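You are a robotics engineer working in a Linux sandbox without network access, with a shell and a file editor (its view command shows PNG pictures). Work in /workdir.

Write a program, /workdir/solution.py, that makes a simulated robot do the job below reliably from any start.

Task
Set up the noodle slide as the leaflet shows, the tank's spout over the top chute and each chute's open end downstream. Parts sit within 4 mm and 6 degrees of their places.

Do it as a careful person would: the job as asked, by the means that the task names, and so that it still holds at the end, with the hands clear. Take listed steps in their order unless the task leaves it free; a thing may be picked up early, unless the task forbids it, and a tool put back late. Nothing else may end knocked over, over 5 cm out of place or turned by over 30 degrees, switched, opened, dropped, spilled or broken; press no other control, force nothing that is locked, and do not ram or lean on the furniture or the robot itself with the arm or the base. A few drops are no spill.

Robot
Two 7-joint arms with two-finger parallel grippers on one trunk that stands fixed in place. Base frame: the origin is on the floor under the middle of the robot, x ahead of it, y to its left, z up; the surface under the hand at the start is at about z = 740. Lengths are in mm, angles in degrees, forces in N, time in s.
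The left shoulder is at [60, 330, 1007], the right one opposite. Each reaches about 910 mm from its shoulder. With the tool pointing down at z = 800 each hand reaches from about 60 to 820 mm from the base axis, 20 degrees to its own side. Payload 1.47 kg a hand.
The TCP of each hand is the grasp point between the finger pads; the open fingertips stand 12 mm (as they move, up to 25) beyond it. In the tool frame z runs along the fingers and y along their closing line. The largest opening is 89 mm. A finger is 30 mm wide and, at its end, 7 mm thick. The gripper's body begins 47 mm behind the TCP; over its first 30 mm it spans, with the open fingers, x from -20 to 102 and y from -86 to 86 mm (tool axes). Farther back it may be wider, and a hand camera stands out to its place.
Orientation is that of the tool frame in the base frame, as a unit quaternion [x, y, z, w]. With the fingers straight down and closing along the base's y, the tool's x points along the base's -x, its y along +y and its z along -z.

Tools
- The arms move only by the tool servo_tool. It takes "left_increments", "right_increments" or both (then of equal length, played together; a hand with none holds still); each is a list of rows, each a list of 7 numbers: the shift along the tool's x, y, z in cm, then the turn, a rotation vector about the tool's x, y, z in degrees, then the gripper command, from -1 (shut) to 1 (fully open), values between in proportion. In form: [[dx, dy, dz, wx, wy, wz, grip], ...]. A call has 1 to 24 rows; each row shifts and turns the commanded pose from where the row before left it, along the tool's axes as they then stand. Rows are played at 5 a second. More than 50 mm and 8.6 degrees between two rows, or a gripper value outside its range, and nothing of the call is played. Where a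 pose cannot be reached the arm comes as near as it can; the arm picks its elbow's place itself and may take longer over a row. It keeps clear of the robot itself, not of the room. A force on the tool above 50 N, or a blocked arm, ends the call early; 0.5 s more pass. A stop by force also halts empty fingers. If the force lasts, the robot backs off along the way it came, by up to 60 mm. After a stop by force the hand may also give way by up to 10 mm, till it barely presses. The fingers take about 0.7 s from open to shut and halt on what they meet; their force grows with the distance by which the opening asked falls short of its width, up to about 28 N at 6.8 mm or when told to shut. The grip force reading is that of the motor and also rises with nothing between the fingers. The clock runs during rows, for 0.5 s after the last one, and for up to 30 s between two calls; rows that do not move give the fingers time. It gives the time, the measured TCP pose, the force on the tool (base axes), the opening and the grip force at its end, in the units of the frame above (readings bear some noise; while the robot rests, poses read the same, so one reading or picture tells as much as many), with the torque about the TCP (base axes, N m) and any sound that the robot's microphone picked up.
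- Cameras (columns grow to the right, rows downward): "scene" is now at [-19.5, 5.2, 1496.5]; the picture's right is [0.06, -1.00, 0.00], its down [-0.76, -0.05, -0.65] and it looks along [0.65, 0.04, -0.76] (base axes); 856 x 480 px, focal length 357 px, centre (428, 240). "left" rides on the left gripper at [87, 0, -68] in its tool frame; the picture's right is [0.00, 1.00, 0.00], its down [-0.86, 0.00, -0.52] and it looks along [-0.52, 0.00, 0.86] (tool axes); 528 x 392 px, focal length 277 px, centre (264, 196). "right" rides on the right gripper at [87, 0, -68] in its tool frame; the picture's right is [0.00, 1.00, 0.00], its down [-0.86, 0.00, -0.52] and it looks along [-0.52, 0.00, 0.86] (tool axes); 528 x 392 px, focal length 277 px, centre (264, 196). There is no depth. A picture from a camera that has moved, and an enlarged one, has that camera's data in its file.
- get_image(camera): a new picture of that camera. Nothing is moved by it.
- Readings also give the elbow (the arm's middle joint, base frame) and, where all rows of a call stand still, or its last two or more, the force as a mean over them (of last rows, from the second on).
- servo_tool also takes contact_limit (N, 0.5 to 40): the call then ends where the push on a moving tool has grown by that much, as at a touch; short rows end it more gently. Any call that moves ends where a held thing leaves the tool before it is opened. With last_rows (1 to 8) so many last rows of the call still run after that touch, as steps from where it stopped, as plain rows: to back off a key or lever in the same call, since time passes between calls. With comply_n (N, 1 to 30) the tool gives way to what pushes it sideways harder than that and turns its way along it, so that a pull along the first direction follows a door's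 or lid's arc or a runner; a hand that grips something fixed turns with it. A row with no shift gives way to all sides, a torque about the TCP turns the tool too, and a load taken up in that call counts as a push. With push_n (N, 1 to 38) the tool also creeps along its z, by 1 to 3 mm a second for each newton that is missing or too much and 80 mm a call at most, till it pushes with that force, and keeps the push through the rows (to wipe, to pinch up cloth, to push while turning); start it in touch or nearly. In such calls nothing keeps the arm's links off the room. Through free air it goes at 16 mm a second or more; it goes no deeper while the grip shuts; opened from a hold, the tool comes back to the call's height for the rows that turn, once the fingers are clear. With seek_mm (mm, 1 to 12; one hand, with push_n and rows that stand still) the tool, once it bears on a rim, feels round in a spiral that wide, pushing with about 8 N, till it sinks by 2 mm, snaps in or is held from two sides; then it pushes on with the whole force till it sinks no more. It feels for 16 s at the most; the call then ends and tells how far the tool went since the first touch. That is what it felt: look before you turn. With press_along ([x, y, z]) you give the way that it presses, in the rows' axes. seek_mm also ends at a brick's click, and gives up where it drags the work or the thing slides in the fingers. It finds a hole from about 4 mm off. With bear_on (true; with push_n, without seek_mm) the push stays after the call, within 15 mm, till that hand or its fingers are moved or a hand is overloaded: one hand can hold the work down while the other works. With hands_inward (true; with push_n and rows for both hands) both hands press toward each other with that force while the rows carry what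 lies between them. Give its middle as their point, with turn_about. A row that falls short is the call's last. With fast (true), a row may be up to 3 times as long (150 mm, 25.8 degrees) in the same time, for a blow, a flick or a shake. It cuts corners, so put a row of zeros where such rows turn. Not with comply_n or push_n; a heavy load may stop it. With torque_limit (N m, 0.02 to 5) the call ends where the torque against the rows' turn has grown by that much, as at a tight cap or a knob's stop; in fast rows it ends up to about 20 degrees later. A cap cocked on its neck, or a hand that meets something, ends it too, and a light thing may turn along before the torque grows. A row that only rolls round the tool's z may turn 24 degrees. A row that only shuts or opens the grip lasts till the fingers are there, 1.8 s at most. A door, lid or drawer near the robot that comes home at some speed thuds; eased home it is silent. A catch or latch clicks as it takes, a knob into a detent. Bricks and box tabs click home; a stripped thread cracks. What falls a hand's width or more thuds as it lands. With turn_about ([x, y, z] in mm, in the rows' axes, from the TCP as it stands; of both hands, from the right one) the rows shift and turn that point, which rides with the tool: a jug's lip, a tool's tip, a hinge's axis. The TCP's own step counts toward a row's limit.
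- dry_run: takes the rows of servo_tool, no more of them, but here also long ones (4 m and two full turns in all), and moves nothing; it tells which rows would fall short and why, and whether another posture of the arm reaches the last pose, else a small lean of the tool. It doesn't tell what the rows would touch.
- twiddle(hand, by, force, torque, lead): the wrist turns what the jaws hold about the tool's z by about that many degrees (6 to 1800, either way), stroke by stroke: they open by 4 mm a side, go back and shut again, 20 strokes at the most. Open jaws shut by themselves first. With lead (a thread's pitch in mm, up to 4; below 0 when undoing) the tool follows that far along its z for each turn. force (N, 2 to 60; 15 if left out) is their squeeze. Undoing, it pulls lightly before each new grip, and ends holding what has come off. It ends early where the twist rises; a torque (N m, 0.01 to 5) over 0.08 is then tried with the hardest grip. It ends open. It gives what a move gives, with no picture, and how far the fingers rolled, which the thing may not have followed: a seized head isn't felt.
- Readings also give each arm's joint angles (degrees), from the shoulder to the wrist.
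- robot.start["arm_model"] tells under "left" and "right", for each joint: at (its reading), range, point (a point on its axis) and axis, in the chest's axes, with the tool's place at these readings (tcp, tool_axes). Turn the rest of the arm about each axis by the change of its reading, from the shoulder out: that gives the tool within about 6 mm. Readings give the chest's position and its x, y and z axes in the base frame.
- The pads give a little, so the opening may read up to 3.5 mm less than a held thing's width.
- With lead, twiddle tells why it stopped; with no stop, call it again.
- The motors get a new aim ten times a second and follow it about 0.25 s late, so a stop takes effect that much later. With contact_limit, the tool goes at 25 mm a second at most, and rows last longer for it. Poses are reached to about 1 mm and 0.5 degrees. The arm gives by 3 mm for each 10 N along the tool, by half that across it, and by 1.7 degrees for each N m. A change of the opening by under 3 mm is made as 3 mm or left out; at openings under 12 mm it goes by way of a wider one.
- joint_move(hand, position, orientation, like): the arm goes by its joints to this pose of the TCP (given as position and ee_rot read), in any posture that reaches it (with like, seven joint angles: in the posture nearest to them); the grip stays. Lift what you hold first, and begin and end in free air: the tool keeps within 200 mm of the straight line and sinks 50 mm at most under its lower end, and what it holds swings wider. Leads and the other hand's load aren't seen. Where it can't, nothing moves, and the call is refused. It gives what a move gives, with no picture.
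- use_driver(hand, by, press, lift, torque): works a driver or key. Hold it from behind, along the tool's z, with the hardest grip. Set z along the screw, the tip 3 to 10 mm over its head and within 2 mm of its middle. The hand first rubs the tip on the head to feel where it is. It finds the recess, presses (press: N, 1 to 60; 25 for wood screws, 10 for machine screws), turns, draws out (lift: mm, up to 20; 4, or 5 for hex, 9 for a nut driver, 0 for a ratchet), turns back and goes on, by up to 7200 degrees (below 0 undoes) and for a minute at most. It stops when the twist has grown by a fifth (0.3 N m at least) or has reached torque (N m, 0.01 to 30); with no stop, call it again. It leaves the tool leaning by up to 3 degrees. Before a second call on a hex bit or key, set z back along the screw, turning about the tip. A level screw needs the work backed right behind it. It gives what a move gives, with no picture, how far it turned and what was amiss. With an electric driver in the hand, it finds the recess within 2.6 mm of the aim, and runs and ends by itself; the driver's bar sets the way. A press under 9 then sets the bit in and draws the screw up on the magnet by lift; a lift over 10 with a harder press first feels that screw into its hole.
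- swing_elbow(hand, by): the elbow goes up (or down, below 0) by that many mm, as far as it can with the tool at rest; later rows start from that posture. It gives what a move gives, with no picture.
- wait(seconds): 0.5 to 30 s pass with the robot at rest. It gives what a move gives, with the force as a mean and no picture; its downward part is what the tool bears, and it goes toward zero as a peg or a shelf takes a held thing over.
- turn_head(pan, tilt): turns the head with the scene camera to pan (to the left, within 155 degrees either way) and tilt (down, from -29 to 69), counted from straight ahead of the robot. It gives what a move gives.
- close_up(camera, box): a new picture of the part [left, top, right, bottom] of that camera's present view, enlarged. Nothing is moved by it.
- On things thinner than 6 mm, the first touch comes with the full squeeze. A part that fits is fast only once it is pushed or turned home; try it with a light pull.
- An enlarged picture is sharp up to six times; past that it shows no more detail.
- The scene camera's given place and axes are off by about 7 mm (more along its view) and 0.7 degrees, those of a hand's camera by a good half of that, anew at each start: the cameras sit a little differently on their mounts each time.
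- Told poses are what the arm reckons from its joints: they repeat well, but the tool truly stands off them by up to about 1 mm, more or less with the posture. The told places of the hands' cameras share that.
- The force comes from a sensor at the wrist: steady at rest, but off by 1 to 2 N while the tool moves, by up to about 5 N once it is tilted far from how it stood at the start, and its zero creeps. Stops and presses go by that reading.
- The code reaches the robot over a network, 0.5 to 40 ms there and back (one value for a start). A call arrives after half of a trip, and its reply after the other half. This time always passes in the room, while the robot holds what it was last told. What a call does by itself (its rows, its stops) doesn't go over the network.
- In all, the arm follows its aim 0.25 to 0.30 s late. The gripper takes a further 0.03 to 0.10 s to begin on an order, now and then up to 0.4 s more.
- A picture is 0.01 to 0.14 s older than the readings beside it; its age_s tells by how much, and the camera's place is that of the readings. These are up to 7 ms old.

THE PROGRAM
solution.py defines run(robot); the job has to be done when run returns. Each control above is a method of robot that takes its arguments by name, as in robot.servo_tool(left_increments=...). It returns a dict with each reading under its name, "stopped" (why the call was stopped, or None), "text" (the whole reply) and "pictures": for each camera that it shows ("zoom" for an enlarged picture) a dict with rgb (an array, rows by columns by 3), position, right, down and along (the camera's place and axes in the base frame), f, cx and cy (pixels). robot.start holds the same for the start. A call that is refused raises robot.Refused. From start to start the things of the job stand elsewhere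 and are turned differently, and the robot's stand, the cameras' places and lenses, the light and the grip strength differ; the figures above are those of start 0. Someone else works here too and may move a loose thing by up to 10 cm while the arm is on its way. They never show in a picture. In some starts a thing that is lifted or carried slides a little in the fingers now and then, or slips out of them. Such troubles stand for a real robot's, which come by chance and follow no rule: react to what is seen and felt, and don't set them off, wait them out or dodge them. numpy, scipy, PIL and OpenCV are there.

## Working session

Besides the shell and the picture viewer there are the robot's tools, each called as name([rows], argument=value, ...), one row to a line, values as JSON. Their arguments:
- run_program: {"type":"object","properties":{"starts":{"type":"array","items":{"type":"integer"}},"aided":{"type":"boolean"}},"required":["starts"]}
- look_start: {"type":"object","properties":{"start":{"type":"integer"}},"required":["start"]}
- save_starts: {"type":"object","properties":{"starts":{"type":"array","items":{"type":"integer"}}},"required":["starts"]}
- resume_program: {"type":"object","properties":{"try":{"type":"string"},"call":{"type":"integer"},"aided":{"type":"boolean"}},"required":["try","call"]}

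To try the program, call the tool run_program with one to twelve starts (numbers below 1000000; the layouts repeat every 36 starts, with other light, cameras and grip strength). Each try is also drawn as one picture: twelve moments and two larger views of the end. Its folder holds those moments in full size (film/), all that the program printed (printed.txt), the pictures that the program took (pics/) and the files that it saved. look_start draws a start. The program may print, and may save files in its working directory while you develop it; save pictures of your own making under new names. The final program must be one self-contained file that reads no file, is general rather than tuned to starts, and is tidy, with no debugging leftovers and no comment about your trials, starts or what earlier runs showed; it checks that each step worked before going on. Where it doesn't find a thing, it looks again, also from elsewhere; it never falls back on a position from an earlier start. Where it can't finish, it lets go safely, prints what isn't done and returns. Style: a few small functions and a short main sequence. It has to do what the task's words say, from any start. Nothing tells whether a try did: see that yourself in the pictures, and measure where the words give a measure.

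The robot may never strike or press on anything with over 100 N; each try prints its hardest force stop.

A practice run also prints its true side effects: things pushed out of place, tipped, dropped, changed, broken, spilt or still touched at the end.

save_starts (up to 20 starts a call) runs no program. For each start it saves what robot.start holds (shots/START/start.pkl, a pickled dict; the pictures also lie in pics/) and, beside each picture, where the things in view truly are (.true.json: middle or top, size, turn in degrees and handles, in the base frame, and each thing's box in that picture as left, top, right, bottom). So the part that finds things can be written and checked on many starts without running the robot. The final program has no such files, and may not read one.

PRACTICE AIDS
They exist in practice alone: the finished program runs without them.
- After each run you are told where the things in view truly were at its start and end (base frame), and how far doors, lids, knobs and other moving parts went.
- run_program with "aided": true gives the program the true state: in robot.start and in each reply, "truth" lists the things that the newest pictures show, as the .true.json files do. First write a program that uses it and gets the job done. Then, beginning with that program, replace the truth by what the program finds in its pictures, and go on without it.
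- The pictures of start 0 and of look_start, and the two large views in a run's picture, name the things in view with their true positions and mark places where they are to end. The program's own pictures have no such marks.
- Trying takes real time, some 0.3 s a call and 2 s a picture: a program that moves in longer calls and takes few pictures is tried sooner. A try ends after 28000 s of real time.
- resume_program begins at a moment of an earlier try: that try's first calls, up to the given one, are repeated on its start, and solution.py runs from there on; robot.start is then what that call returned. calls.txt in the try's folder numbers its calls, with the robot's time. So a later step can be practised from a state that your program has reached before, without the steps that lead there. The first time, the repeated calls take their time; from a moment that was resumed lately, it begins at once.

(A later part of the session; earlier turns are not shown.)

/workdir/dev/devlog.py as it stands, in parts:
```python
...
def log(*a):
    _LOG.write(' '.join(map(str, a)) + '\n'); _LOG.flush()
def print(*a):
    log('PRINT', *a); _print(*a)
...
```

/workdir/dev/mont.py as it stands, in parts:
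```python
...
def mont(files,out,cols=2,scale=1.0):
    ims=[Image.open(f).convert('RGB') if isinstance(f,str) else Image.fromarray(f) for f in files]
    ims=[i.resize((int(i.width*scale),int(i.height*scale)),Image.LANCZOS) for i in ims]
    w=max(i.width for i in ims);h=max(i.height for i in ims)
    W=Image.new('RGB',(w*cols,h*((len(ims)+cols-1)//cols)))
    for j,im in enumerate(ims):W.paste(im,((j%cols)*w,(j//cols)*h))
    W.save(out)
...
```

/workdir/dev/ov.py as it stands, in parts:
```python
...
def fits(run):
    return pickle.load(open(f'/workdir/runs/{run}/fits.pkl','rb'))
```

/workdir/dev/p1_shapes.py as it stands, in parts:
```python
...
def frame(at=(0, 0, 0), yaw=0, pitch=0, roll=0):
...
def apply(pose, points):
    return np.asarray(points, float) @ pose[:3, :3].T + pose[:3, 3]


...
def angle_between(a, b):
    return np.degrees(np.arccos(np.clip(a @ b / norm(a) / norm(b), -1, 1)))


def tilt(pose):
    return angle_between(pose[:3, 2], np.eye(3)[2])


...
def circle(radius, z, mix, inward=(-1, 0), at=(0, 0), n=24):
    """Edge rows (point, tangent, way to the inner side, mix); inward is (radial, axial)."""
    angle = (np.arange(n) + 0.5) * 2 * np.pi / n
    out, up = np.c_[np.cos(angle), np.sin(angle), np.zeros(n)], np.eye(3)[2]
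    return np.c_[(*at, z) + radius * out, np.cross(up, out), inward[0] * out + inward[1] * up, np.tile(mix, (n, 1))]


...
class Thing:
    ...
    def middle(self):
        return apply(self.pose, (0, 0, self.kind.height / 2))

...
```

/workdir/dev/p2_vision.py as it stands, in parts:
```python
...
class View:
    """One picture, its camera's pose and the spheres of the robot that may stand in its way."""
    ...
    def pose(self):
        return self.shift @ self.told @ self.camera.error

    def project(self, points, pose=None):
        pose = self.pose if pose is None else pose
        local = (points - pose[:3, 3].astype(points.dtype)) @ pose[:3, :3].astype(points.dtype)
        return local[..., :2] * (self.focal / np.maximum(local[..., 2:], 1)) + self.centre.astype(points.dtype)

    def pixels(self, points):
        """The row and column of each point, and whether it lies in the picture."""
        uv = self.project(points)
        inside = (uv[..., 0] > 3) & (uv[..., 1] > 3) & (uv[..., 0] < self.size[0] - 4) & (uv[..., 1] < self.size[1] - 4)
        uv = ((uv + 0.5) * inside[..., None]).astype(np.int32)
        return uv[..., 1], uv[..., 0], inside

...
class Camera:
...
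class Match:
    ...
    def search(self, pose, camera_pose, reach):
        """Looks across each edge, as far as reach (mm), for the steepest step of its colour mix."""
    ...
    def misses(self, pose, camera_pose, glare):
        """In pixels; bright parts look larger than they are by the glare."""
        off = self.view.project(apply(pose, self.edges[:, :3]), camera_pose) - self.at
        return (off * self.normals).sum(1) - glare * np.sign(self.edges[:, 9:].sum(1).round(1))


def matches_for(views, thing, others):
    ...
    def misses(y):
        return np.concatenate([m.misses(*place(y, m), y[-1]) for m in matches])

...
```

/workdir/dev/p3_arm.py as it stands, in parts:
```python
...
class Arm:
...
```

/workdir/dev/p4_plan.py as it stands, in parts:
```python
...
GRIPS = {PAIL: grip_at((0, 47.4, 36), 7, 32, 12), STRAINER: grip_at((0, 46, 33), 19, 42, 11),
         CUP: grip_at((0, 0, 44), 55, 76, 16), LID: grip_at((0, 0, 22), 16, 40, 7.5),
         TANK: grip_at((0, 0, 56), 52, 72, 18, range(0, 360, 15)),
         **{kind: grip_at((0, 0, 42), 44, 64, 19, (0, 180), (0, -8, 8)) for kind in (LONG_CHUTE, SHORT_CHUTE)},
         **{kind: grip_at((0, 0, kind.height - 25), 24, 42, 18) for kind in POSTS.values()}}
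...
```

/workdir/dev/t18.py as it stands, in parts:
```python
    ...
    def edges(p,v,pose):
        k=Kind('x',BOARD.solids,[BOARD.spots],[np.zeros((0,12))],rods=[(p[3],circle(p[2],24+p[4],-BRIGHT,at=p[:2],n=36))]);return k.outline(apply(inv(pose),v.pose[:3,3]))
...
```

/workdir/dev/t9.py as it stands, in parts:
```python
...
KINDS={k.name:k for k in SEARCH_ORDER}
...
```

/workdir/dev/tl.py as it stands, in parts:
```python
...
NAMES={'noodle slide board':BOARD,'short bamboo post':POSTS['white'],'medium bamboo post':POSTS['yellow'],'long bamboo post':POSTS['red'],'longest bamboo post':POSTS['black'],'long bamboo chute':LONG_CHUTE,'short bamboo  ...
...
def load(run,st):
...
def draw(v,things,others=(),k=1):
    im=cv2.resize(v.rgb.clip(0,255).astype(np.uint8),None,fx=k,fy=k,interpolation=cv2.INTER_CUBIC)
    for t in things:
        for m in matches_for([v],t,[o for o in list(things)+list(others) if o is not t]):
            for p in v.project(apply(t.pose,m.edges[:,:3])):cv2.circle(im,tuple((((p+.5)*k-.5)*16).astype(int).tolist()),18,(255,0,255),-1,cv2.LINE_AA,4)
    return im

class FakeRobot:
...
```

```bash
cd /workdir/dev && cat > fv.py <<'E'
"view logged fits: python3 fv.py run n1 n2 ..."
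from t9 import *
def get(run,ns):
    F=pickle.load(open(f'/workdir/runs/{run}/fits.pkl','rb'));L=pickle.load(open(f'/workdir/runs/{run}/log.pkl','rb'))
    S=pickle.load(open(f'/workdir/runs/{run}/states.pkl','rb'));out=[]
    for n in ns:
        f=F[n];vs=[];cams={}
        for call,shift,name,err,balls in f['views']:
            c=cams.setdefault(name,Camera(name,(0.7,.7,.5,0,0,.1) if name=='scene' else (1.5,1.5,1,.2,.2,.2),S[0][2][name][0],err))
            v=View(list(L[call][2]['pictures'].values())[0],c,balls);v.shift=shift;v.call=call;v.truth=L[call][2].get('truth')
            if name!='scene':v.light=.35
            vs.append(v)
        k=KINDS[f['kind']];out.append((f,vs,Thing(k,f['start']),Thing(k,f['pose']),[Thing(KINDS[a],p) for a,p in f['others']]))
    return out
def crop2(v,t,oth,half=None,size=400,dots=True):
    half=half or max(t.kind.radius,t.kind.height/2)*1.25+10
    P=v.project(apply(t.pose,t.kind.skin));P=np.clip(P,0,v.size);c=(P.min(0)+P.max(0))/2;h=max((P.max(0)-P.min(0)).max()/2*1.2,20);K=size/2/h
    M=np.array([[K,0,size/2-K*c[0]],[0,K,size/2-K*c[1]]]);im=cv2.warpAffine((255*(v.rgb.clip(0,255)/255)**.7).astype(np.uint8),M,(size,size),flags=cv2.INTER_CUBIC)
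    if dots:
      for m in matches_for([v],t,oth):
        m.search(t.pose,v.pose,1.2);ok=m.found&(abs(m.misses(t.pose,v.pose,0))<.6+.6*m.scale)
        for p,o in zip(v.project(apply(t.pose,m.edges[:,:3])),ok):cv2.circle(im,tuple(((M@np.r_[p,1])*16).astype(int).tolist()),20,(0,255,255) if o else (255,0,255),-1,cv2.LINE_AA,4)
    return im
if __name__=='__main__':
    ims=[]
    for a in sys.argv[1:]:
        run,ns=a.split(':')
        for f,vs,t0,t1,oth in get(run,map(int,ns.split(','))):
            ims+=[crop2(v,t1,oth) for v in vs if v.pixels(t1.middle[None])[2][0]][:3]
    mont(ims,'/workdir/pics/m.png',4)
E
cat mont.py
```

```text
import sys
from PIL import Image
def mont(files,out,cols=2,scale=1.0):
    ims=[Image.open(f).convert('RGB') if isinstance(f,str) else Image.fromarray(f) for f in files]
    ims=[i.resize((int(i.width*scale),int(i.height*scale)),Image.LANCZOS) for i in ims]
    w=max(i.width for i in ims);h=max(i.height for i in ims)
    W=Image.new('RGB',(w*cols,h*((len(ims)+cols-1)//cols)))
    for j,im in enumerate(ims):W.paste(im,((j%cols)*w,(j//cols)*h))
    W.save(out)
if __name__=='__main__':
    mont(sys.argv[4:],sys.argv[1],int(sys.argv[2]),float(sys.argv[3]))
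```

```bash
cd /workdir/dev && python3 - <<'E'
from fv import *
ims=[]
for run,ns in (('011_start0',(39,40,44)),('011_start7',(61,62,56))):
    for f,vs,t0,t1,oth in get(run,ns):ims.append(draw(vs[0],[t1],oth))
mont(ims,'/workdir/pics/m.png',3)
E
```

```text
(no output)
```

View /workdir/pics/m.png

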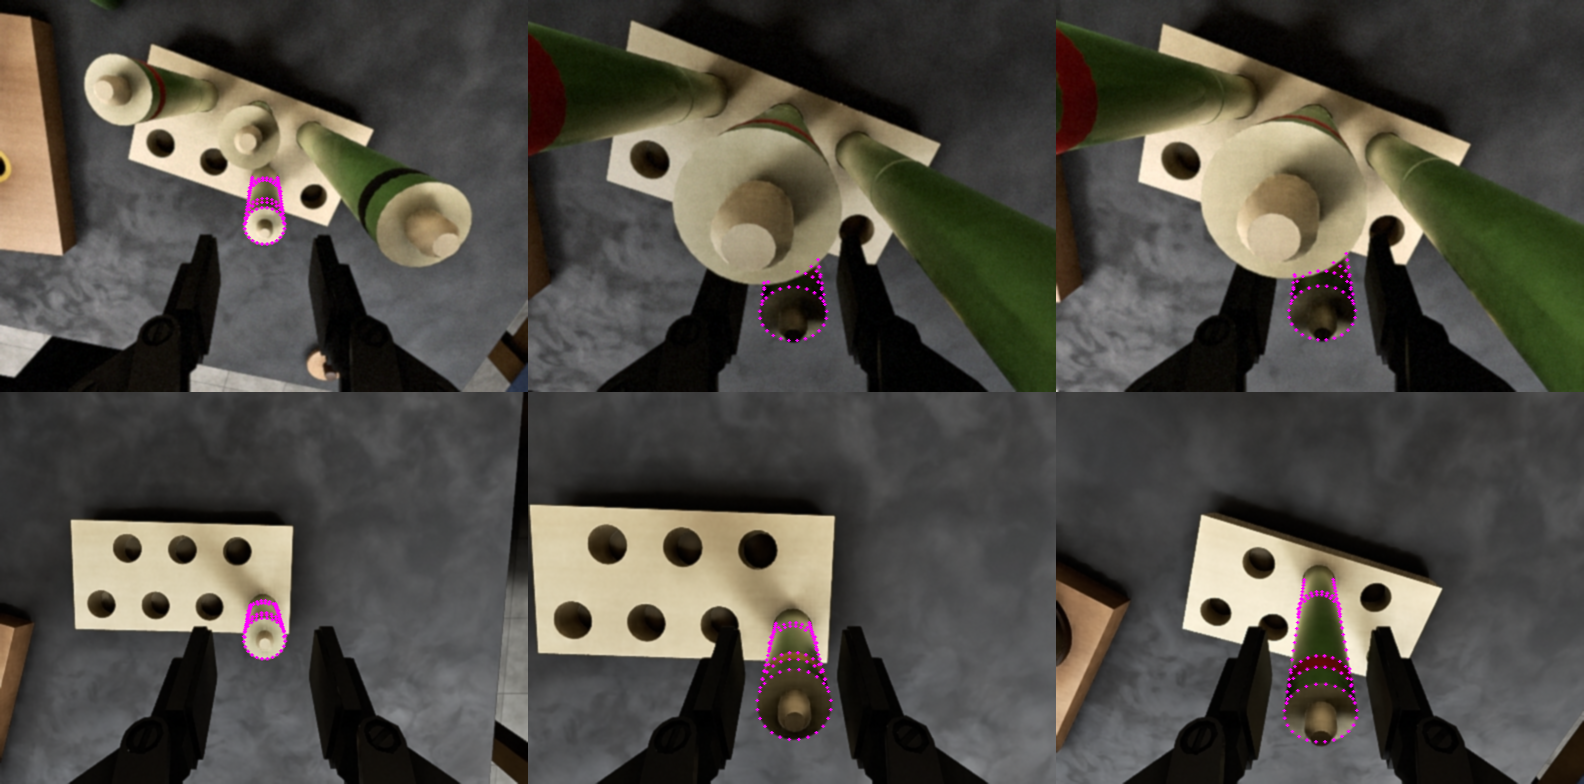

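```bash
cd /workdir && grep -E "MOVE|FIT|PRINT|contact|STOP" runs/011_start1/log.txt | awk '/MOVE short post/{f=1} f' | sed -E 's/q \[[^]]*\]//; s/\{.*\}//; s/ +/ /g' | cut -c1-170 | tail -135
```

```text
 FIT31 measure_load short post sup 0.55 n194 [0.5 0.4] d [ 1.12 -0.16 0.1 0.57 -1.15 0.13] at [ 498.7 -104.9 772.5] tilt 1.8 sh [0.5 0.8 0.1]
 FIT32 measure_load short post sup 0.50 n191 [0.4 0.4] d [ 0.47 -0.66 0.25 -1.99 2.04 -0.49] at [ 503.5 -103.4 769.1] tilt 2.9 sh [ 0.7 0.8 -0.1]
 FIT33 measure_load short post sup 0.53 n195 [0.5 0.4] d [ 1.59 0.1 0.1 1.57 -2.2 0.38] at [ 497.1 -103.4 770.4] tilt 2.4 sh [ 0.6 0.7 -0.2]
 FIT34 measure_load short post sup 0.55 n191 [0.4 0.4] d [ 0.61 -0.52 0.43 -0.01 -0.06 -0.1 ] at [ 499.2 -102.7 769.7] tilt 0.3 sh [0.6 0.4 0.1]
 c218 t=295.6 servo n=14 r [497.3, -105.1, 815.5] F [-0.1, -0.2, 0.6] w 23.6 stopped in row 14 (right hand): the force on the tool changed by as much as was asked; the 
 FIT35 transfer short post sup 0.72 n189 [0.9 0.5] d [ 1.1 0.08 -0.52 -0.26 -0.65 0.08] at [ 501.2 -103.8 745.3] tilt 0.6 sh [0.5 0.8 0. ]
MOVE longest post right cost 16 sink 18 [ -5. 643. -63. 5. 25. 0.] [612.2 162.1 746. ] cpu 58
 FIT36 follow_thing longest post sup 0.59 n110 [1.] d [-2.03 -0.14 0.12 0. 0. 0. ] at [ 701.4 -391. 745.1] tilt 0.0 sh [0. 0. 0.]
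 c230 t=312.1 servo n=8 r [698.1, -390.8, 943.5] F [-0.3, -0.1, 0.0] w 41.7 
 FIT37 follow_thing longest post sup 0.50 n112 [0.1 1. 1. ] d [-0.21 -0.1 0.34 0. 0. 0. ] at [ 701.2 -391.1 745.4] tilt 0.0 sh [0. 0. 0.]
 FIT38 measure_load longest post sup 0.66 n235 [0.1 0.9 1. ] d [ 1.67 -0.73 0.04 0.01 -0.13 0.05] at [ 701.7 -390.4 778. ] tilt 0.1 sh [ 0.9 1.3 -0.4]
 FIT39 measure_load longest post sup 0.75 n247 [0.2 1. 0.7] d [-0.53 -0.99 0.32 0.01 0.23 0. ] at [611.6 162.7 772.4] tilt 0.4 sh [-0.4 0.8 -0.2]
 FIT40 measure_load longest post sup 0.74 n250 [0.2 1. 0.7] d [ 0.02 -0.81 0.55 0.18 -0.15 0.01] at [611.5 162.1 769.8] tilt 0.2 sh [-0.2 0.7 -0.2]
 c252 t=334.5 servo n=13 r [609.5, 159.6, 943.8] F [-0.2, 0.2, 0.7] w 24.0 stopped in row 13 (right hand): the force on the tool changed by as much as was asked; the 
 FIT41 transfer longest post sup 0.88 n235 [1. 1. 0.9] d [ 0.6 -0.29 -0.58 0.15 -0. -0.03] at [612.6 162. 745.2] tilt 0.1 sh [-0.3 0.9 -0.1]
MOVE medium post right cost 9 sink 18 [ -8. 598. -148. -52. -0. 0.] [ 615.9 -123. 746. ] cpu 60
 FIT42 follow_thing medium post sup 0.79 n104 [1. 0.7 0.4] d [-1.78 -0.29 0.24 0. 0. 0. ] at [ 649.8 -417. 746.1] tilt 0.0 sh [0. 0. 0.]
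 c264 t=351.5 servo n=8 r [649.4, -417.1, 859.7] F [0.1, -0.2, 0.3] w 41.7 
 FIT43 follow_thing medium post sup 0.75 n102 [0.6 0.2 0.5] d [ 0.1 0.07 -0.06 0. 0. 0. ] at [ 649.9 -416.9 746.1] tilt 0.0 sh [0. 0. 0.]
 FIT44 measure_load medium post sup 0.68 n240 [0.4 0.4 0.7] d [-0.3 -0.61 -0.04 0.23 -0.17 -0.02] at [ 650.4 -416. 776.8] tilt 0.3 sh [1.1 0.3 0.4]
 FIT45 measure_load medium post sup 0.69 n242 [0.4 0.5 0.7] d [ 0.99 -0.28 3.11 -0.79 0.6 0.03] at [ 617.1 -123.2 769.3] tilt 0.9 sh [ 0.6 0.8 -0.3]
 c282 t=371.0 servo n=13 r [615.7, -123.0, 863.4] F [0.1, 0.1, 0.6] w 23.6 stopped in row 13 (right hand): the force on the tool changed by as much as was asked; the 
 FIT46 transfer medium post sup 0.82 n213 [1. 0.9 0.6] d [-0.69 0.03 0.08 0.33 -0.01 -0. ] at [ 615.7 -123. 746.1] tilt 0.1 sh [ 0.7 0.3 -0.1]
MOVE medium post right cost 6 sink 18 [ -4. 592. -148. 4. -0. 0.] [ 546. -126.1 746. ] cpu 62
 FIT47 follow_thing medium post sup 0.65 n104 [1. 0.7 0.1] d [-2.24 -0.29 -0.23 0. 0. 0. ] at [ 648.5 -366.9 745.6] tilt 0.0 sh [0. 0. 0.]
 c294 t=384.8 servo n=8 r [648.2, -367.2, 858.3] F [-0.1, 0.0, 0.3] w 42.3 
 FIT48 follow_thing medium post sup 0.66 n102 [0.7 0. 0.4] d [-0.6 -0.11 -0.1 0. 0. 0. ] at [ 647.9 -367. 745.5] tilt 0.0 sh [0. 0. 0.]
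 FIT49 measure_load medium post sup 0.66 n240 [0.6 0.4 0.6] d [ 1.73 0.55 -0.89 0.23 -0.24 -0.14] at [ 649.5 -366.4 778.5] tilt 0.3 sh [1.4 0.7 0.6]
 FIT50 measure_load medium post sup 0.64 n232 [0.3 0.4 0.5] d [ 0.86 -0.6 -0.01 -0.43 0.41 -0.02] at [ 546.6 -126.3 772.9] tilt 0.5 sh [ 0.8 0.7 -0.1]
 FIT51 measure_load medium post sup 0.64 n231 [0.3 0.5 0.5] d [ 1.04 -0.52 -0.02 0.04 -0.1 -0.02] at [ 546.3 -125.6 769.7] tilt 0.4 sh [ 0.8 0.5 -0.2]
 c318 t=411.8 servo n=13 r [545.0, -125.8, 858.8] F [0.3, 0.0, -0.2] w 23.6 stopped in row 13 (right hand): the force on the tool changed by as much as was asked; the 
 FIT52 transfer medium post sup 0.82 n210 [1. 1. 0.5] d [ 0.39 -0.63 0.13 0.09 0.08 0.01] at [ 546.6 -126.3 746.1] tilt 0.1 sh [ 0.7 0.3 -0.2]
MOVE long post right cost 16 sink 18 [ -1. 641. -104. 61. 12. 0.] [616.3 72.2 746. ] cpu 70
 FIT53 follow_thing long post sup 0.65 n110 [1. 1. 0.4] d [-1.61 -0.56 -0.22 0. 0. 0. ] at [ 700.5 -341.2 745.2] tilt 0.0 sh [0. 0. 0.]
 c330 t=426.7 servo n=8 r [699.9, -342.1, 902.4] F [-0.3, -0.1, 0.1] w 42.3 
 FIT54 follow_thing long post sup 0.63 n110 [0.5 1. 0.6] d [-0.07 -0.51 -0.53 0. 0. 0. ] at [ 700.4 -341.7 744.6] tilt 0.0 sh [0. 0. 0.]
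 FIT55 measure_load long post sup 0.72 n217 [0.5 0.9 0.7] d [ 2.17 0.39 -0.78 0.05 -0.08 0.08] at [ 701.6 -340.5 777.9] tilt 0.1 sh [ 0.9 0.6 -0.2]
 FIT56 measure_load long post sup 0.66 n256 [0.1 0.8 0.7] d [ 0.29 -0.63 0.77 -0.05 0.14 0.07] at [615.7 71.4 771.5] tilt 0.1 sh [0. 1. 0.]
 c345 t=443.5 servo n=13 r [614.8, 70.8, 902.8] F [-0.7, -0.3, 3.6] w 23.6 
 FIT57 transfer long post sup 0.89 n231 [1. 0.9 0.7] d [ 0.22 -0.08 0.09 0.04 0.16 -0.04] at [616.6 71.9 745.4] tilt 0.0 sh [0.1 0.8 0.1]
MOVE long post right cost 8 sink 18 [ 4. 643. -104. -4. -0. 0.] [622.5 -67.7 746. ] cpu 71
 FIT58 follow_thing long post sup 0.75 n110 [1. 1. 0.5] d [-1.8 -0.47 -0.24 0. 0. 0. ] at [ 699.6 -291.2 744.9] tilt 0.0 sh [0. 0. 0.]
 c357 t=457.5 servo n=8 r [700.2, -291.4, 902.4] F [0.4, 0.1, 0.1] w 41.7 
 FIT59 follow_thing long post sup 0.77 n108 [1. 1. 0.6] d [-1.04 0.12 -0.45 0. 0. 0. ] at [ 698.6 -291.1 744.4] tilt 0.0 sh [0. 0. 0.]
 FIT60 measure_load long post sup 0.77 n256 [0.6 0.8 0.6] d [ 2.16 -0.51 2.4 -0.23 -0.36 -0.01] at [ 699.3 -291.2 773.7] tilt 0.4 sh [0.9 0.8 0.6]
 FIT61 measure_load long post sup 0.74 n244 [0.4 0.9 0.7] d [ 0.77 -0.62 -0.45 -0.1 0.13 0.01] at [622.2 -66.1 772.5] tilt 0.5 sh [0.5 0.8 0.1]
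 FIT62 measure_load long post sup 0.74 n241 [0.4 0.8 0.7] d [ 0.93 -0.46 0.18 0.21 -0.18 -0.01] at [621.7 -67.4 770.1] tilt 0.4 sh [0.7 0.9 0.1]
 c379 t=477.5 servo n=13 r [622.6, -67.4, 906.5] F [-0.8, 0.3, 3.8] w 24.0 
 FIT63 transfer long post sup 0.85 n228 [1. 1. 0.7] d [-0.07 0.05 0.14 -0.18 0.09 0.01] at [622.8 -67. 745.4] tilt 0.1 sh [0.5 0.8 0. ]
MOVE short post right cost 48 sink 18 [ 2. 758. -199. -2. 25. 0.] [493.7 36.7 746. ] cpu 72
 FIT64 follow_thing short post sup 0.81 n118 [1.] d [-1.75 -0.97 0.13 0. 0. 0. ] at [ 819.1 -308.5 739.2] tilt 0.0 sh [0. 0. 0.]
 c391 t=493.9 servo n=8 r [815.5, -308.4, 805.8] F [0.1, -0.1, 0.2] w 41.7 
 FIT65 follow_thing short post sup 0.64 n118 [0.2 1. ] d [-0.12 0.08 -0.37 0. 0. 0. ] at [ 819. -308.4 738.8] tilt 0.0 sh [0. 0. 0.]
 FIT66 measure_load short post sup 0.61 n184 [0.2 0.8] d [ 1.74 -0.3 -0.04 0.35 -0.85 0.13] at [ 819.5 -308.2 772. ] tilt 0.9 sh [1.2 1.1 0.2]
 FIT67 measure_load short post sup 0.35 n161 [0.6 0.1] d [ 0.19 -0.59 -0.73 -1.75 1.32 -0.93] at [495.8 37. 773.8] tilt 2.5 sh [-0.6 0.7 -0.4]
PRINT the short post is not seen in the hand
 FIT68 measure_load short post sup 0.60 n141 [0.6 0.6] d [ 2.9 0.05 -2.52 -0.02 -0.25 -0.1 ] at [391.4 -79. 751.4] tilt 0.5 sh [ 0.7 0.5 -0.2]
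 FIT69 measure_load short post sup 0.62 n138 [0.4 0.3] d [ 0.81 0.14 0.55 0.04 -0.18 -0.04] at [389.3 -80.1 746. ] tilt 0.4 sh [ 0.8 0.6 -0.5]
 c419 t=524.9 servo n=5 r [385.8, -83.0, 806.2] F [0.3, 0.9, 0.9] w 23.6 stopped in row 4 (right hand): the force on the tool changed by as much as was asked; the 
 FIT70 check pail sup 0.00 n0 [] d [0. 0. 0. 0. 0. 0.] at [504.1 125.3 763.9] tilt 0.1 sh [0. 0. 0.]
 FIT71 check cup sup 0.91 n95 [0.2] d [-0.42 -0.16 -0.04 -0. -0. -0. ] at [557.8 28.3 763.4] tilt 0.4 sh [0. 0. 0.]
 FIT72 check cup sup 0.92 n144 [0.3] d [-0.48 -0.21 -0.05 0. 0. -0. ] at [562.3 -46.4 763.5] tilt 0.4 sh [0. 0. 0.]
 FIT73 check short post sup 0.80 n258 [1. 0.9] d [-2.55 -0.04 -0.4 -0. 0. -0. ] at [387.8 -79.9 742.6] tilt 0.3 sh [0. 0. 0.]
MOVE short post right cost 24 sink 18 [ 37. 412. -195. 8. 0. -0.] [493.7 36.7 746. ] cpu 79
 FIT74 follow_thing short post sup 0.77 n124 [1. 0.9] d [ 2.55 0.57 -0.77 -0. 0. -0. ] at [390.4 -79.4 741.9] tilt 0.3 sh [0. 0. 0.]
 c437 t=547.2 servo n=8 r [389.9, -79.6, 811.3] F [0.1, 0.2, -0.3] w 41.7 
 FIT75 follow_thing short post sup 0.52 n120 [0.7 0.8] d [-0.62 -0.29 -1.36 -0. 0. -0. ] at [389.8 -79.7 740.5] tilt 0.3 sh [0. 0. 0.]
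 FIT76 measure_load short post sup 0.64 n186 [0.6 0.7] d [-0.26 1.4 1.09 -0.39 0.85 -0.03] at [391.4 -80.2 771.5] tilt 1.2 sh [ 0.5 -0.2 -0.6]
 FIT77 measure_load short post sup 0.53 n194 [0.5 0.4] d [ 0.4 -0.02 0.17 3.04 -0.18 -0.03] at [496.8 39.2 773. ] tilt 3.2 sh [ 0.2 0.7 -0.2]
 FIT78 measure_load short post sup 0.49 n195 [0.5 0.4] d [-0.39 -0.29 0.21 0.29 -0.07 0.03] at [493.5 36.8 769.7] tilt 0.3 sh [ 0. 0.6 -0.2]
 c455 t=568.3 servo n=13 r [495.6, 36.2, 817.7] F [0.9, 0.6, 0.6] w 23.6 stopped in row 13 (right hand): the force on the tool changed by as much as was asked; the 
 FIT79 transfer short post sup 0.78 n190 [0.9 0.5] d [-1.85 -0.09 -0.69 0.31 -0.04 -0.09] at [493.5 36.5 745.2] tilt 0.5 sh [-0.2 0.7 -0.1]
MOVE long chute left cost 14 sink 8.5 [ -9. 526. -218. 10. -0. 0.] [496.7 -33.9 825. ] cpu 84
 FIT80 follow_thing long chute sup 0.96 n56 [1.] d [ 4.7 0.94 -0.97 0. 0. -0.02] at [584.1 246.2 741. ] tilt 0.0 sh [0. 0. 0.]
 c470 t=595.0 servo n=8 l [584.8, 245.0, 788.1] F [0.0, 0.3, -0.2] w 63.9 
 FIT81 follow_thing long chute sup 1.00 n48 [0.8] d [ 0.73 0.13 -1.28 0. 0. 0.03] at [584.8 246.3 739.7] tilt 0.0 sh [0. 0. 0.]
 FIT82 measure_load long chute sup 0.82 n99 [0.9] d [-5.09 0.55 -0.16 0.94 -0.09 -0.12] at [579.3 246.8 771.7] tilt 0.9 sh [-0.1 0.1 0.3]
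 FIT83 measure_load long chute sup 0.96 n123 [0.9] d [ 3.24 0.01 -0.16 -0.64 -0.11 0.08] at [495.5 -37.5 840.4] tilt 0.6 sh [ 0.1 -0.7 0.2]
 FIT84 measure_load long chute sup 0.94 n125 [0.9] d [ 0.63 0.24 -0.44 -0.01 0.1 -0.02] at [496.6 -33.9 839.6] tilt 0.2 sh [ 0.1 -0.6 0.4]
 c489 t=613.4 servo n=9 l [497.7, -35.8, 870.4] F [0.0, 0.4, 0.4] w 43.5 stopped in row 9 (left hand): the force on the tool changed by as much as was asked; the c 
 FIT85 transfer long chute sup 0.96 n139 [1.] d [-0.21 0.09 -0.35 0.04 -0.54 -0.23] at [497.2 -34. 823.7] tilt 0.5 sh [ 0. -0.6 0. ]
MOVE short chute left cost 18 sink 8.5 [ 14. 495. -219. -24. 12. 0.] [ 581. -124.6 869. ] cpu 85
 FIT86 follow_thing short chute sup 0.98 n88 [1.] d [ 2.84 1.42 -1.03 0. 0. 0. ] at [544. 452.1 740.2] tilt 0.0 sh [0. 0. 0.]
 c501 t=629.9 servo n=8 l [543.7, 452.3, 786.6] F [-0.1, 0.6, 0.1] w 64.4 
 FIT87 follow_thing short chute sup 0.96 n67 [0.9] d [ 0.14 0.16 -0.51 0. 0. 0. ] at [544.1 452.2 739.7] tilt 0.0 sh [0. 0. 0.]
 FIT88 measure_load short chute sup 0.81 n139 [0.9] d [-0.66 0.14 -0.04 0.16 -0.07 -0.1 ] at [543.7 452.3 771. ] tilt 0.1 sh [-0.9 0.2 -0.2]
 FIT89 measure_load short chute sup 0.75 n112 [0.7] d [ 0.68 -0.15 0.23 -1.32 0.42 -0.37] at [ 583.2 -125. 885.9] tilt 1.1 sh [1. 0.1 0.6]
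 FIT90 measure_load short chute sup 0.73 n112 [0.7] d [ 1.22 -0.07 -0.67 -0.6 -0.27 -0.11] at [ 581.1 -125.2 883.8] tilt 0.7 sh [1.1 0.2 0.6]
 c520 t=649.4 servo n=9 l [578.9, -124.9, 915.5] F [0.0, 0.3, 1.4] w 43.5 stopped in row 9 (left hand): the force on the tool changed by as much as was asked; the c 
 FIT91 transfer short chute sup 0.89 n175 [0.9] d [ 0.01 1.17 -0.28 -0.43 0.26 0.14] at [ 580.6 -124.2 868.7] tilt 0.8 sh [0.6 0.2 0.3]
MOVE long chute left cost 21 sink 8.5 [ -2. 452. -219. 6. -15. 0.] [619.9 2.5 913. ] cpu 86
 FIT92 follow_thing long chute sup 0.98 n52 [1.] d [ 4.51 1.28 -1.13 0. 0. -0.02] at [515.3 317.9 740.4] tilt 0.0 sh [0. 0. 0.]
 c532 t=666.1 servo n=8 l [516.4, 317.6, 786.7] F [-0.2, -0.4, -0.4] w 63.9 
 FIT93 follow_thing long chute sup 0.92 n60 [0.7] d [-1.09 0.05 -0.65 0. 0. 0.02] at [514.2 317.9 739.8] tilt 0.0 sh [0. 0. 0.]
 FIT94 measure_load long chute sup 0.85 n112 [0.9] d [-3.4 0.67 0.59 0.07 0.01 -0.17] at [510.7 317.8 771.7] tilt 0.1 sh [-1. -0.2 0.7]
 FIT95 measure_load long chute sup 0.82 n137 [0.9] d [ 1.97 -0.34 -0.41 -0.58 0.01 0.33] at [622. 6.2 929. ] tilt 0.7 sh [-0.2 -0.2 0.1]
 FIT96 measure_load long chute sup 0.83 n137 [0.9] d [-0.32 -0.5 -0.29 -0.1 0.09 -0.03] at [619.5 2.5 927.3] tilt 0.3 sh [-0.3 -0.2 -0.1]
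 c550 t=682.8 servo n=9 l [620.6, 4.2, 958.9] F [-0.2, 0.4, 2.6] w 43.5 
 FIT97 transfer long chute sup 0.89 n140 [1.] d [-0.64 0.06 0.44 0.09 0.02 0.07] at [619.8 1.7 912. ] tilt 0.3 sh [-0.6 0.1 -0.1]
MOVE tank left cost 51 sink 0 [ -2. 786. -207. 1. 25. 0.] [510. 320. 740.] cpu 89
 FIT98 follow_thing tank sup 0.86 n101 [1. 1.] d [ 0.26 -1.04 -0.04 0. 0. 0.97] at [847.9 297.6 739.5] tilt 0.0 sh [0. 0. 0.]
 c561 t=698.4 servo n=8 l [845.9, 296.9, 800.0] F [0.0, 1.2, 0.5] w 72.4 
 FIT99 follow_thing tank sup 0.82 n84 [0.2 0.7] d [ 0.01 -0.1 0.1 0. 0. -0.74] at [847.9 297.5 739.6] tilt 0.0 sh [0. 0. 0.]
 FIT100 measure_load tank sup 0.85 n116 [0.2 1. 1. ] d [ 0.06 -0.17 -0.24 0.17 0.4 -0.25] at [847.9 298.2 771.2] tilt 0.4 sh [-0.1 0.7 0.1]
 FIT101 measure_load tank sup 0.75 n108 [0.2 0.2 1. ] d [-0.84 -0.08 -0.85 -0.04 0.09 -0.45] at [509.7 318.4 749. ] tilt 0.6 sh [-1. 0.1 0.6]
 FIT102 measure_load tank sup 0.73 n108 [0.2 0.3 1. ] d [-0.19 -0.17 -1. 0.03 0.02 0.05] at [510.5 320.4 746. ] tilt 0.2 sh [-0.8 0.2 0.4]
 c584 t=717.7 servo n=5 l [509.0, 319.5, 799.6] F [0.1, 1.1, 0.1] w 52.0 stopped in row 5 (left hand): the force on the tool changed by as much as was asked; the c 
 FIT103 transfer tank sup 0.95 n208 [1. 0.6 1. ] d [-0.09 -0.12 -0.07 -0.01 0. 0.12] at [510.3 319.7 740.1] tilt 0.3 sh [-1.1 0. 0.5]
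MOVE tank left cost 8 sink 8.5 [ -1. 450. -206. 76. 0. -0.] [612.3 161.8 955. ] cpu 90
 FIT104 follow_thing tank sup 0.95 n103 [1. 1. 0.4] d [ 1.08 -0.54 -0.48 0. 0. 0.63] at [511.4 319.1 739.7] tilt 0.3 sh [0. 0. 0.]
 c594 t=729.3 servo n=8 l [511.5, 319.3, 800.8] F [-0.5, 0.3, 0.7] w 72.1 
 FIT105 follow_thing tank sup 0.85 n102 [0.8 1. 0.6] d [-0. 0.16 0.27 0. -0. -0.09] at [511.4 319.3 739.9] tilt 0.3 sh [0. 0. 0.]
 FIT106 measure_load tank sup 0.79 n164 [0.8 1. 0.3] d [ 0.21 -0.96 -0.72 0.3 -0.17 0.05] at [509.5 319.6 771.7] tilt 0.1 sh [-0.9 0.3 0.6]
 FIT107 measure_load tank sup 0.88 n178 [0.7 0.9 1. ] d [-0.13 0.31 -0.47 0.17 -0.25 1.32] at [613.2 161.6 972. ] tilt 0.3 sh [ 0.3 -0.3 0.3]
 FIT108 measure_load tank sup 0.87 n179 [0.7 0.9 1. ] d [ 0.49 -0.27 -0.13 -0.08 -0.07 0.02] at [612. 161.1 969.6] tilt 0.4 sh [ 0.3 -0.1 0.3]
 c619 t=756.4 servo n=9 l [612.9, 161.2, 1014.6] F [-0.2, 0.9, 3.1] w 50.3 
 FIT109 transfer tank sup 0.94 n204 [1. 1. 0.9] d [-0.22 -0.08 -0.48 0.25 0.06 0.02] at [612.7 161.3 953.8] tilt 0.3 sh [-0.2 -0.2 0. ]
MOVE lid left cost 59 sink 6 [ -61. 726. -224. 1. 12. 0.] [ 612.4 161.2 1019. ] cpu 90
 FIT110 follow_thing lid sup 1.00 n45 [1.] d [-1.36 1.17 -0.5 0. 0. 0. ] at [ 402.3 -301.3 739.3] tilt 0.0 sh [0. 0. 0.]
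 c631 t=772.1 servo n=8 l [405.3, -306.7, 782.1] F [-0.2, 0.3, -0.2] w 39.6 
 FIT111 follow_thing lid sup 0.97 n33 [0.9 0.6] d [-0.07 0.5 -0.49 0. 0. 0. ] at [ 402.2 -300.8 738.8] tilt 0.0 sh [0. 0. 0.]
 FIT112 measure_load lid sup 0.75 n52 [0.9 0.9] d [ 1. -0.1 1.7 -0.47 -1.64 -0.24] at [ 401.8 -300.4 769.5] tilt 1.7 sh [1. 0.1 0.1]
 FIT113 measure_load lid sup 0.72 n68 [0.8 1. ] d [-4.58 1.26 -4.08 2.25 6.41 0.3 ] at [ 611.9 162. 1036.4] tilt 7.3 sh [-1.3 -0.1 0. ]
 FIT114 measure_load lid sup 0.70 n69 [0.8 1. ] d [-1.15 0.44 0.73 0.73 1.2 0.11] at [ 614.4 161. 1029.9] tilt 1.3 sh [-0.7 -0.2 0.1]
 FIT115 measure_load lid sup 0.68 n71 [0.9 1. ] d [-0.23 0.47 0.12 0.4 -0.31 -0.03] at [ 612.1 161.5 1030.9] tilt 0.5 sh [-0.6 -0.1 0.4]
 c657 t=794.6 servo n=8 l [623.4, 161.2, 1059.7] F [0.4, 1.2, 3.9] w 15.6 
 FIT116 transfer lid sup 0.98 n90 [1. 0.9] d [-1.53 -0.51 -0.77 -0.13 0.33 -0.08] at [ 611.9 161. 1016.1] tilt 0.3 sh [-0.1 -0.1 0.3]
 FIT117 check long chute sup 0.99 n290 [1.] d [-1.39 0.41 1.43 0. -0. 0.02] at [495.8 -33.6 825.2] tilt 0.5 sh [0. 0. 0.]
 FIT118 check short chute sup 0.94 n211 [1.] d [-2.84 0.17 1.26 0. 0. 0.1 ] at [ 577.7 -124.1 870. ] tilt 0.8 sh [0. 0. 0.]
 FIT119 check pail sup 0.00 n0 [] d [0. 0. 0. 0. 0. 0.] at [504.1 125.3 763.9] tilt 0.1 sh [0. 0. 0.]
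 FIT120 check cup sup 1.00 n47 [0.1] d [-0.35 0.02 0. -0. -0. -0. ] at [557.9 28.5 763.4] tilt 0.4 sh [0. 0. 0.]
 FIT121 check cup sup 0.93 n68 [0.] d [-0.47 -0.17 0.01 0. 0. -0. ] at [562.3 -46.4 763.6] tilt 0.4 sh [0. 0. 0.]
 FIT122 check medium post sup 0.00 n0 [] d [ 0. -0. 0. 0. 0. -0.] at [ 546.6 -126.3 746.1] tilt 0.1 sh [0. 0. 0.]
PRINT no cup is to be found
PRINT Not in place: cup, cup, short chute
```

View /workdir/runs/011_start1/film.png

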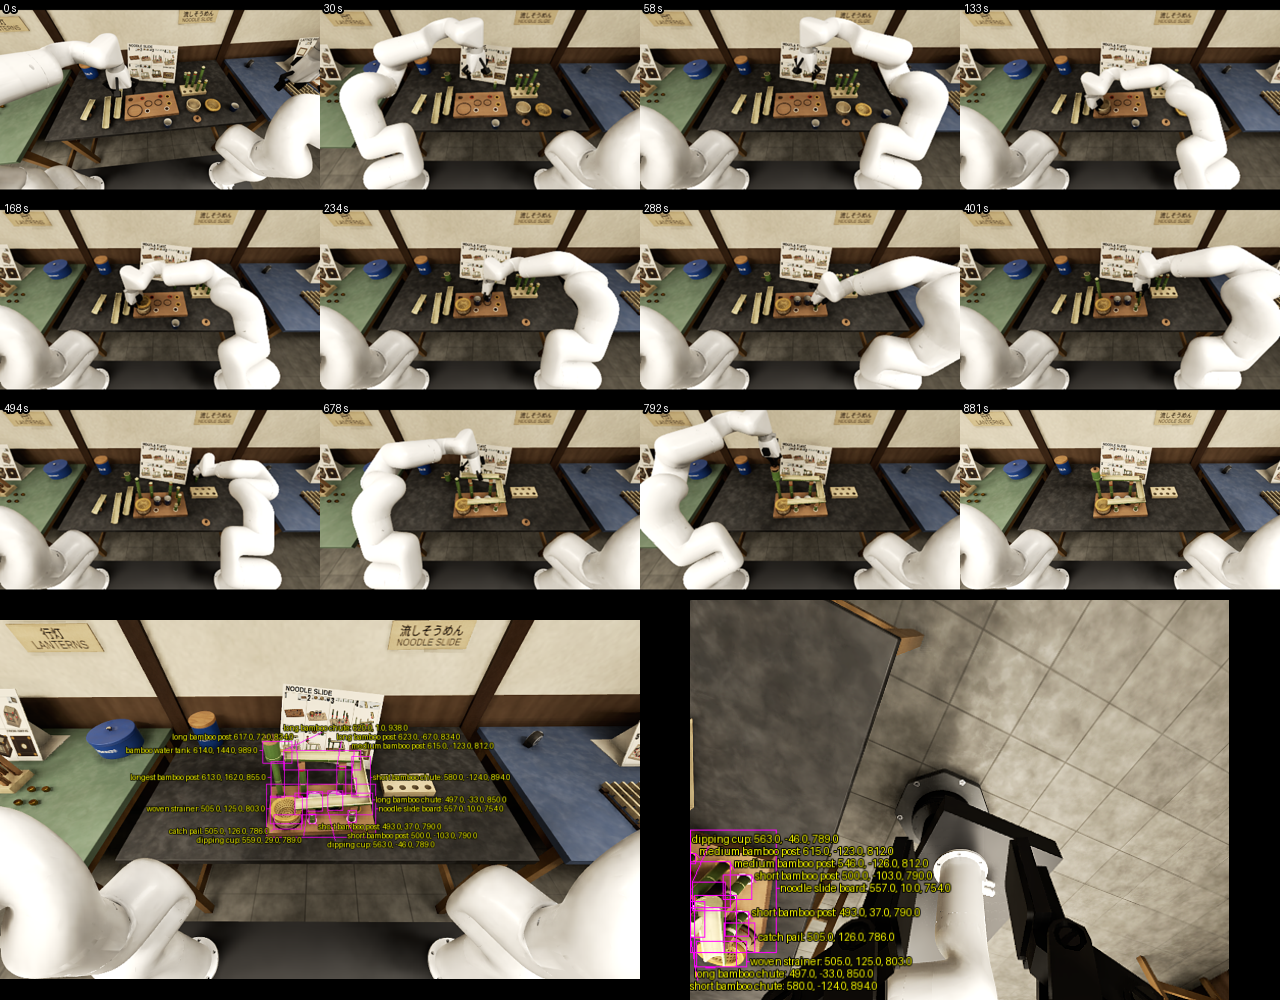

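```bash
cd /workdir/dev && cat > slides.py <<'E'
"true slides of held things, and things moved by others"
from tl import *
import re
def run_(run):
    L=pickle.load(open(f'/workdir/runs/{run}/log.pkl','rb'));arms={n:Arm(FakeRobot(L[0][2]),n) for n in('left','right')}
    moves=[];last=L[0][2];held={};n=0
    for i,(name,k,r) in enumerate(L):
        if 'left_position' in r:last=r
        for s,a in arms.items():
            a.reply=last;rows=k.get(s+'_increments')
            if rows:a.grip=rows[-1][6]
            if a.grip!=-1:held.pop(s,None);continue
            if 'truth' not in r:continue
            T=[t for t in r['truth'] if t['name'] in NAMES and t['name']!='noodle slide board']
            if s not in held:
                T=[t for t in T if abs(GRIPS[NAMES[t['name']]].width-a.opening)<4.5 and norm(np.array(t['centre'][:2])-a.pose[:2,3])<60 and -110<t['centre'][2]-a.pose[2,3]<20]
                if not T:continue
                t=min(T,key=lambda t:norm(np.array(t['centre'][:2])-a.pose[:2,3]));n+=1
                held[s]=[t['name'],apply(inv(a.pose),t['centre']),a.pose[2,:3].copy(),i]
                continue
            nm,loc,up,i0=held[s];T=[t for t in T if t['name']==nm]
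            if not T:continue
            t=min(T,key=lambda t:norm(apply(inv(a.pose),t['centre'])-loc));now=apply(inv(a.pose),t['centre']);exp=tilt(frame()) +angle_between(a.pose[:3,:3]@up,np.eye(3)[2])
            if norm(now-loc)>2.5 and (norm(now-loc)<60 or a.opening<3):
                print(run,'c%d(+%d)'%(i,i-i0),name[:5],nm,'d_tool',(now-loc).round(1),'tilt',t['tilt'],'exp %.0f'%exp,'w',a.opening,(r.get('stopped') or '')[:70]);held[s][1]=now
    print(run,n,'holds')
for r in sys.argv[1:]:run_(r)
E
python3 slides.py $(cd ../runs; ls -d 010* 011*) 2>&1 | cut -c1-200 | head -70
```

```text
010_start0 c106(+2) wait woven strainer d_tool [ 0.9 -0.4  2.9] tilt 4 exp 0 w 18.1 
010_start0 4 holds
010_start1 c86(+1) servo woven strainer d_tool [ 0.1 -0.8  3.2] tilt 5 exp 0 w 18.9 
010_start1 c374(+64) servo longest bamboo post d_tool [-1.6  1.  -1.8] tilt 0 exp 2 w 24.0 stopped in row 4 (right hand): the force on the tool changed by as muc
010_start1 9 holds
010_start2 c82(+1) servo woven strainer d_tool [0.1 0.2 2.8] tilt 4 exp 0 w 18.5 
010_start2 4 holds
010_start3 c144(+6) servo catch pail d_tool [ 1.1 -0.6  6. ] tilt 1 exp 3 w 6.8 
010_start3 c297(+11) servo catch pail d_tool [-0.3 -0.7  2.5] tilt 0 exp 3 w 6.5 
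010_start3 5 holds
010_start4 c132(+24) servo woven strainer d_tool [ 0.5 -0.   2.7] tilt 4 exp 2 w 19.2 
010_start4 4 holds
010_start5 5 holds
011_start0 6 holds
011_start1 c94(+1) servo woven strainer d_tool [-0.3 -0.6  3.2] tilt 4 exp 0 w 18.9 
011_start1 c274(+7) servo medium bamboo post d_tool [0.4 0.8 3.1] tilt 0 exp 1 w 23.6 
011_start1 c361(+1) servo long bamboo post d_tool [0.4 0.1 4.6] tilt 0 exp 0 w 24.0 
011_start1 17 holds
011_start2 c83(+1) servo woven strainer d_tool [-0.6  0.2  2.5] tilt 3 exp 0 w 18.5 
011_start2 7 holds
011_start3 6 holds
011_start5 6 holds
011_start7 c86(+1) servo woven strainer d_tool [ 0.7 -0.   3.4] tilt 4 exp 0 w 18.7 
011_start7 c198(+6) servo short bamboo post d_tool [-2.2 -0.3  4.9] tilt 2 exp 2 w 23.6 
011_start7 9 holds
```

```bash
cd /workdir/dev && python3 fv.py 011_start1:31,32,34,67,77,113
```

```text
(no output)
```

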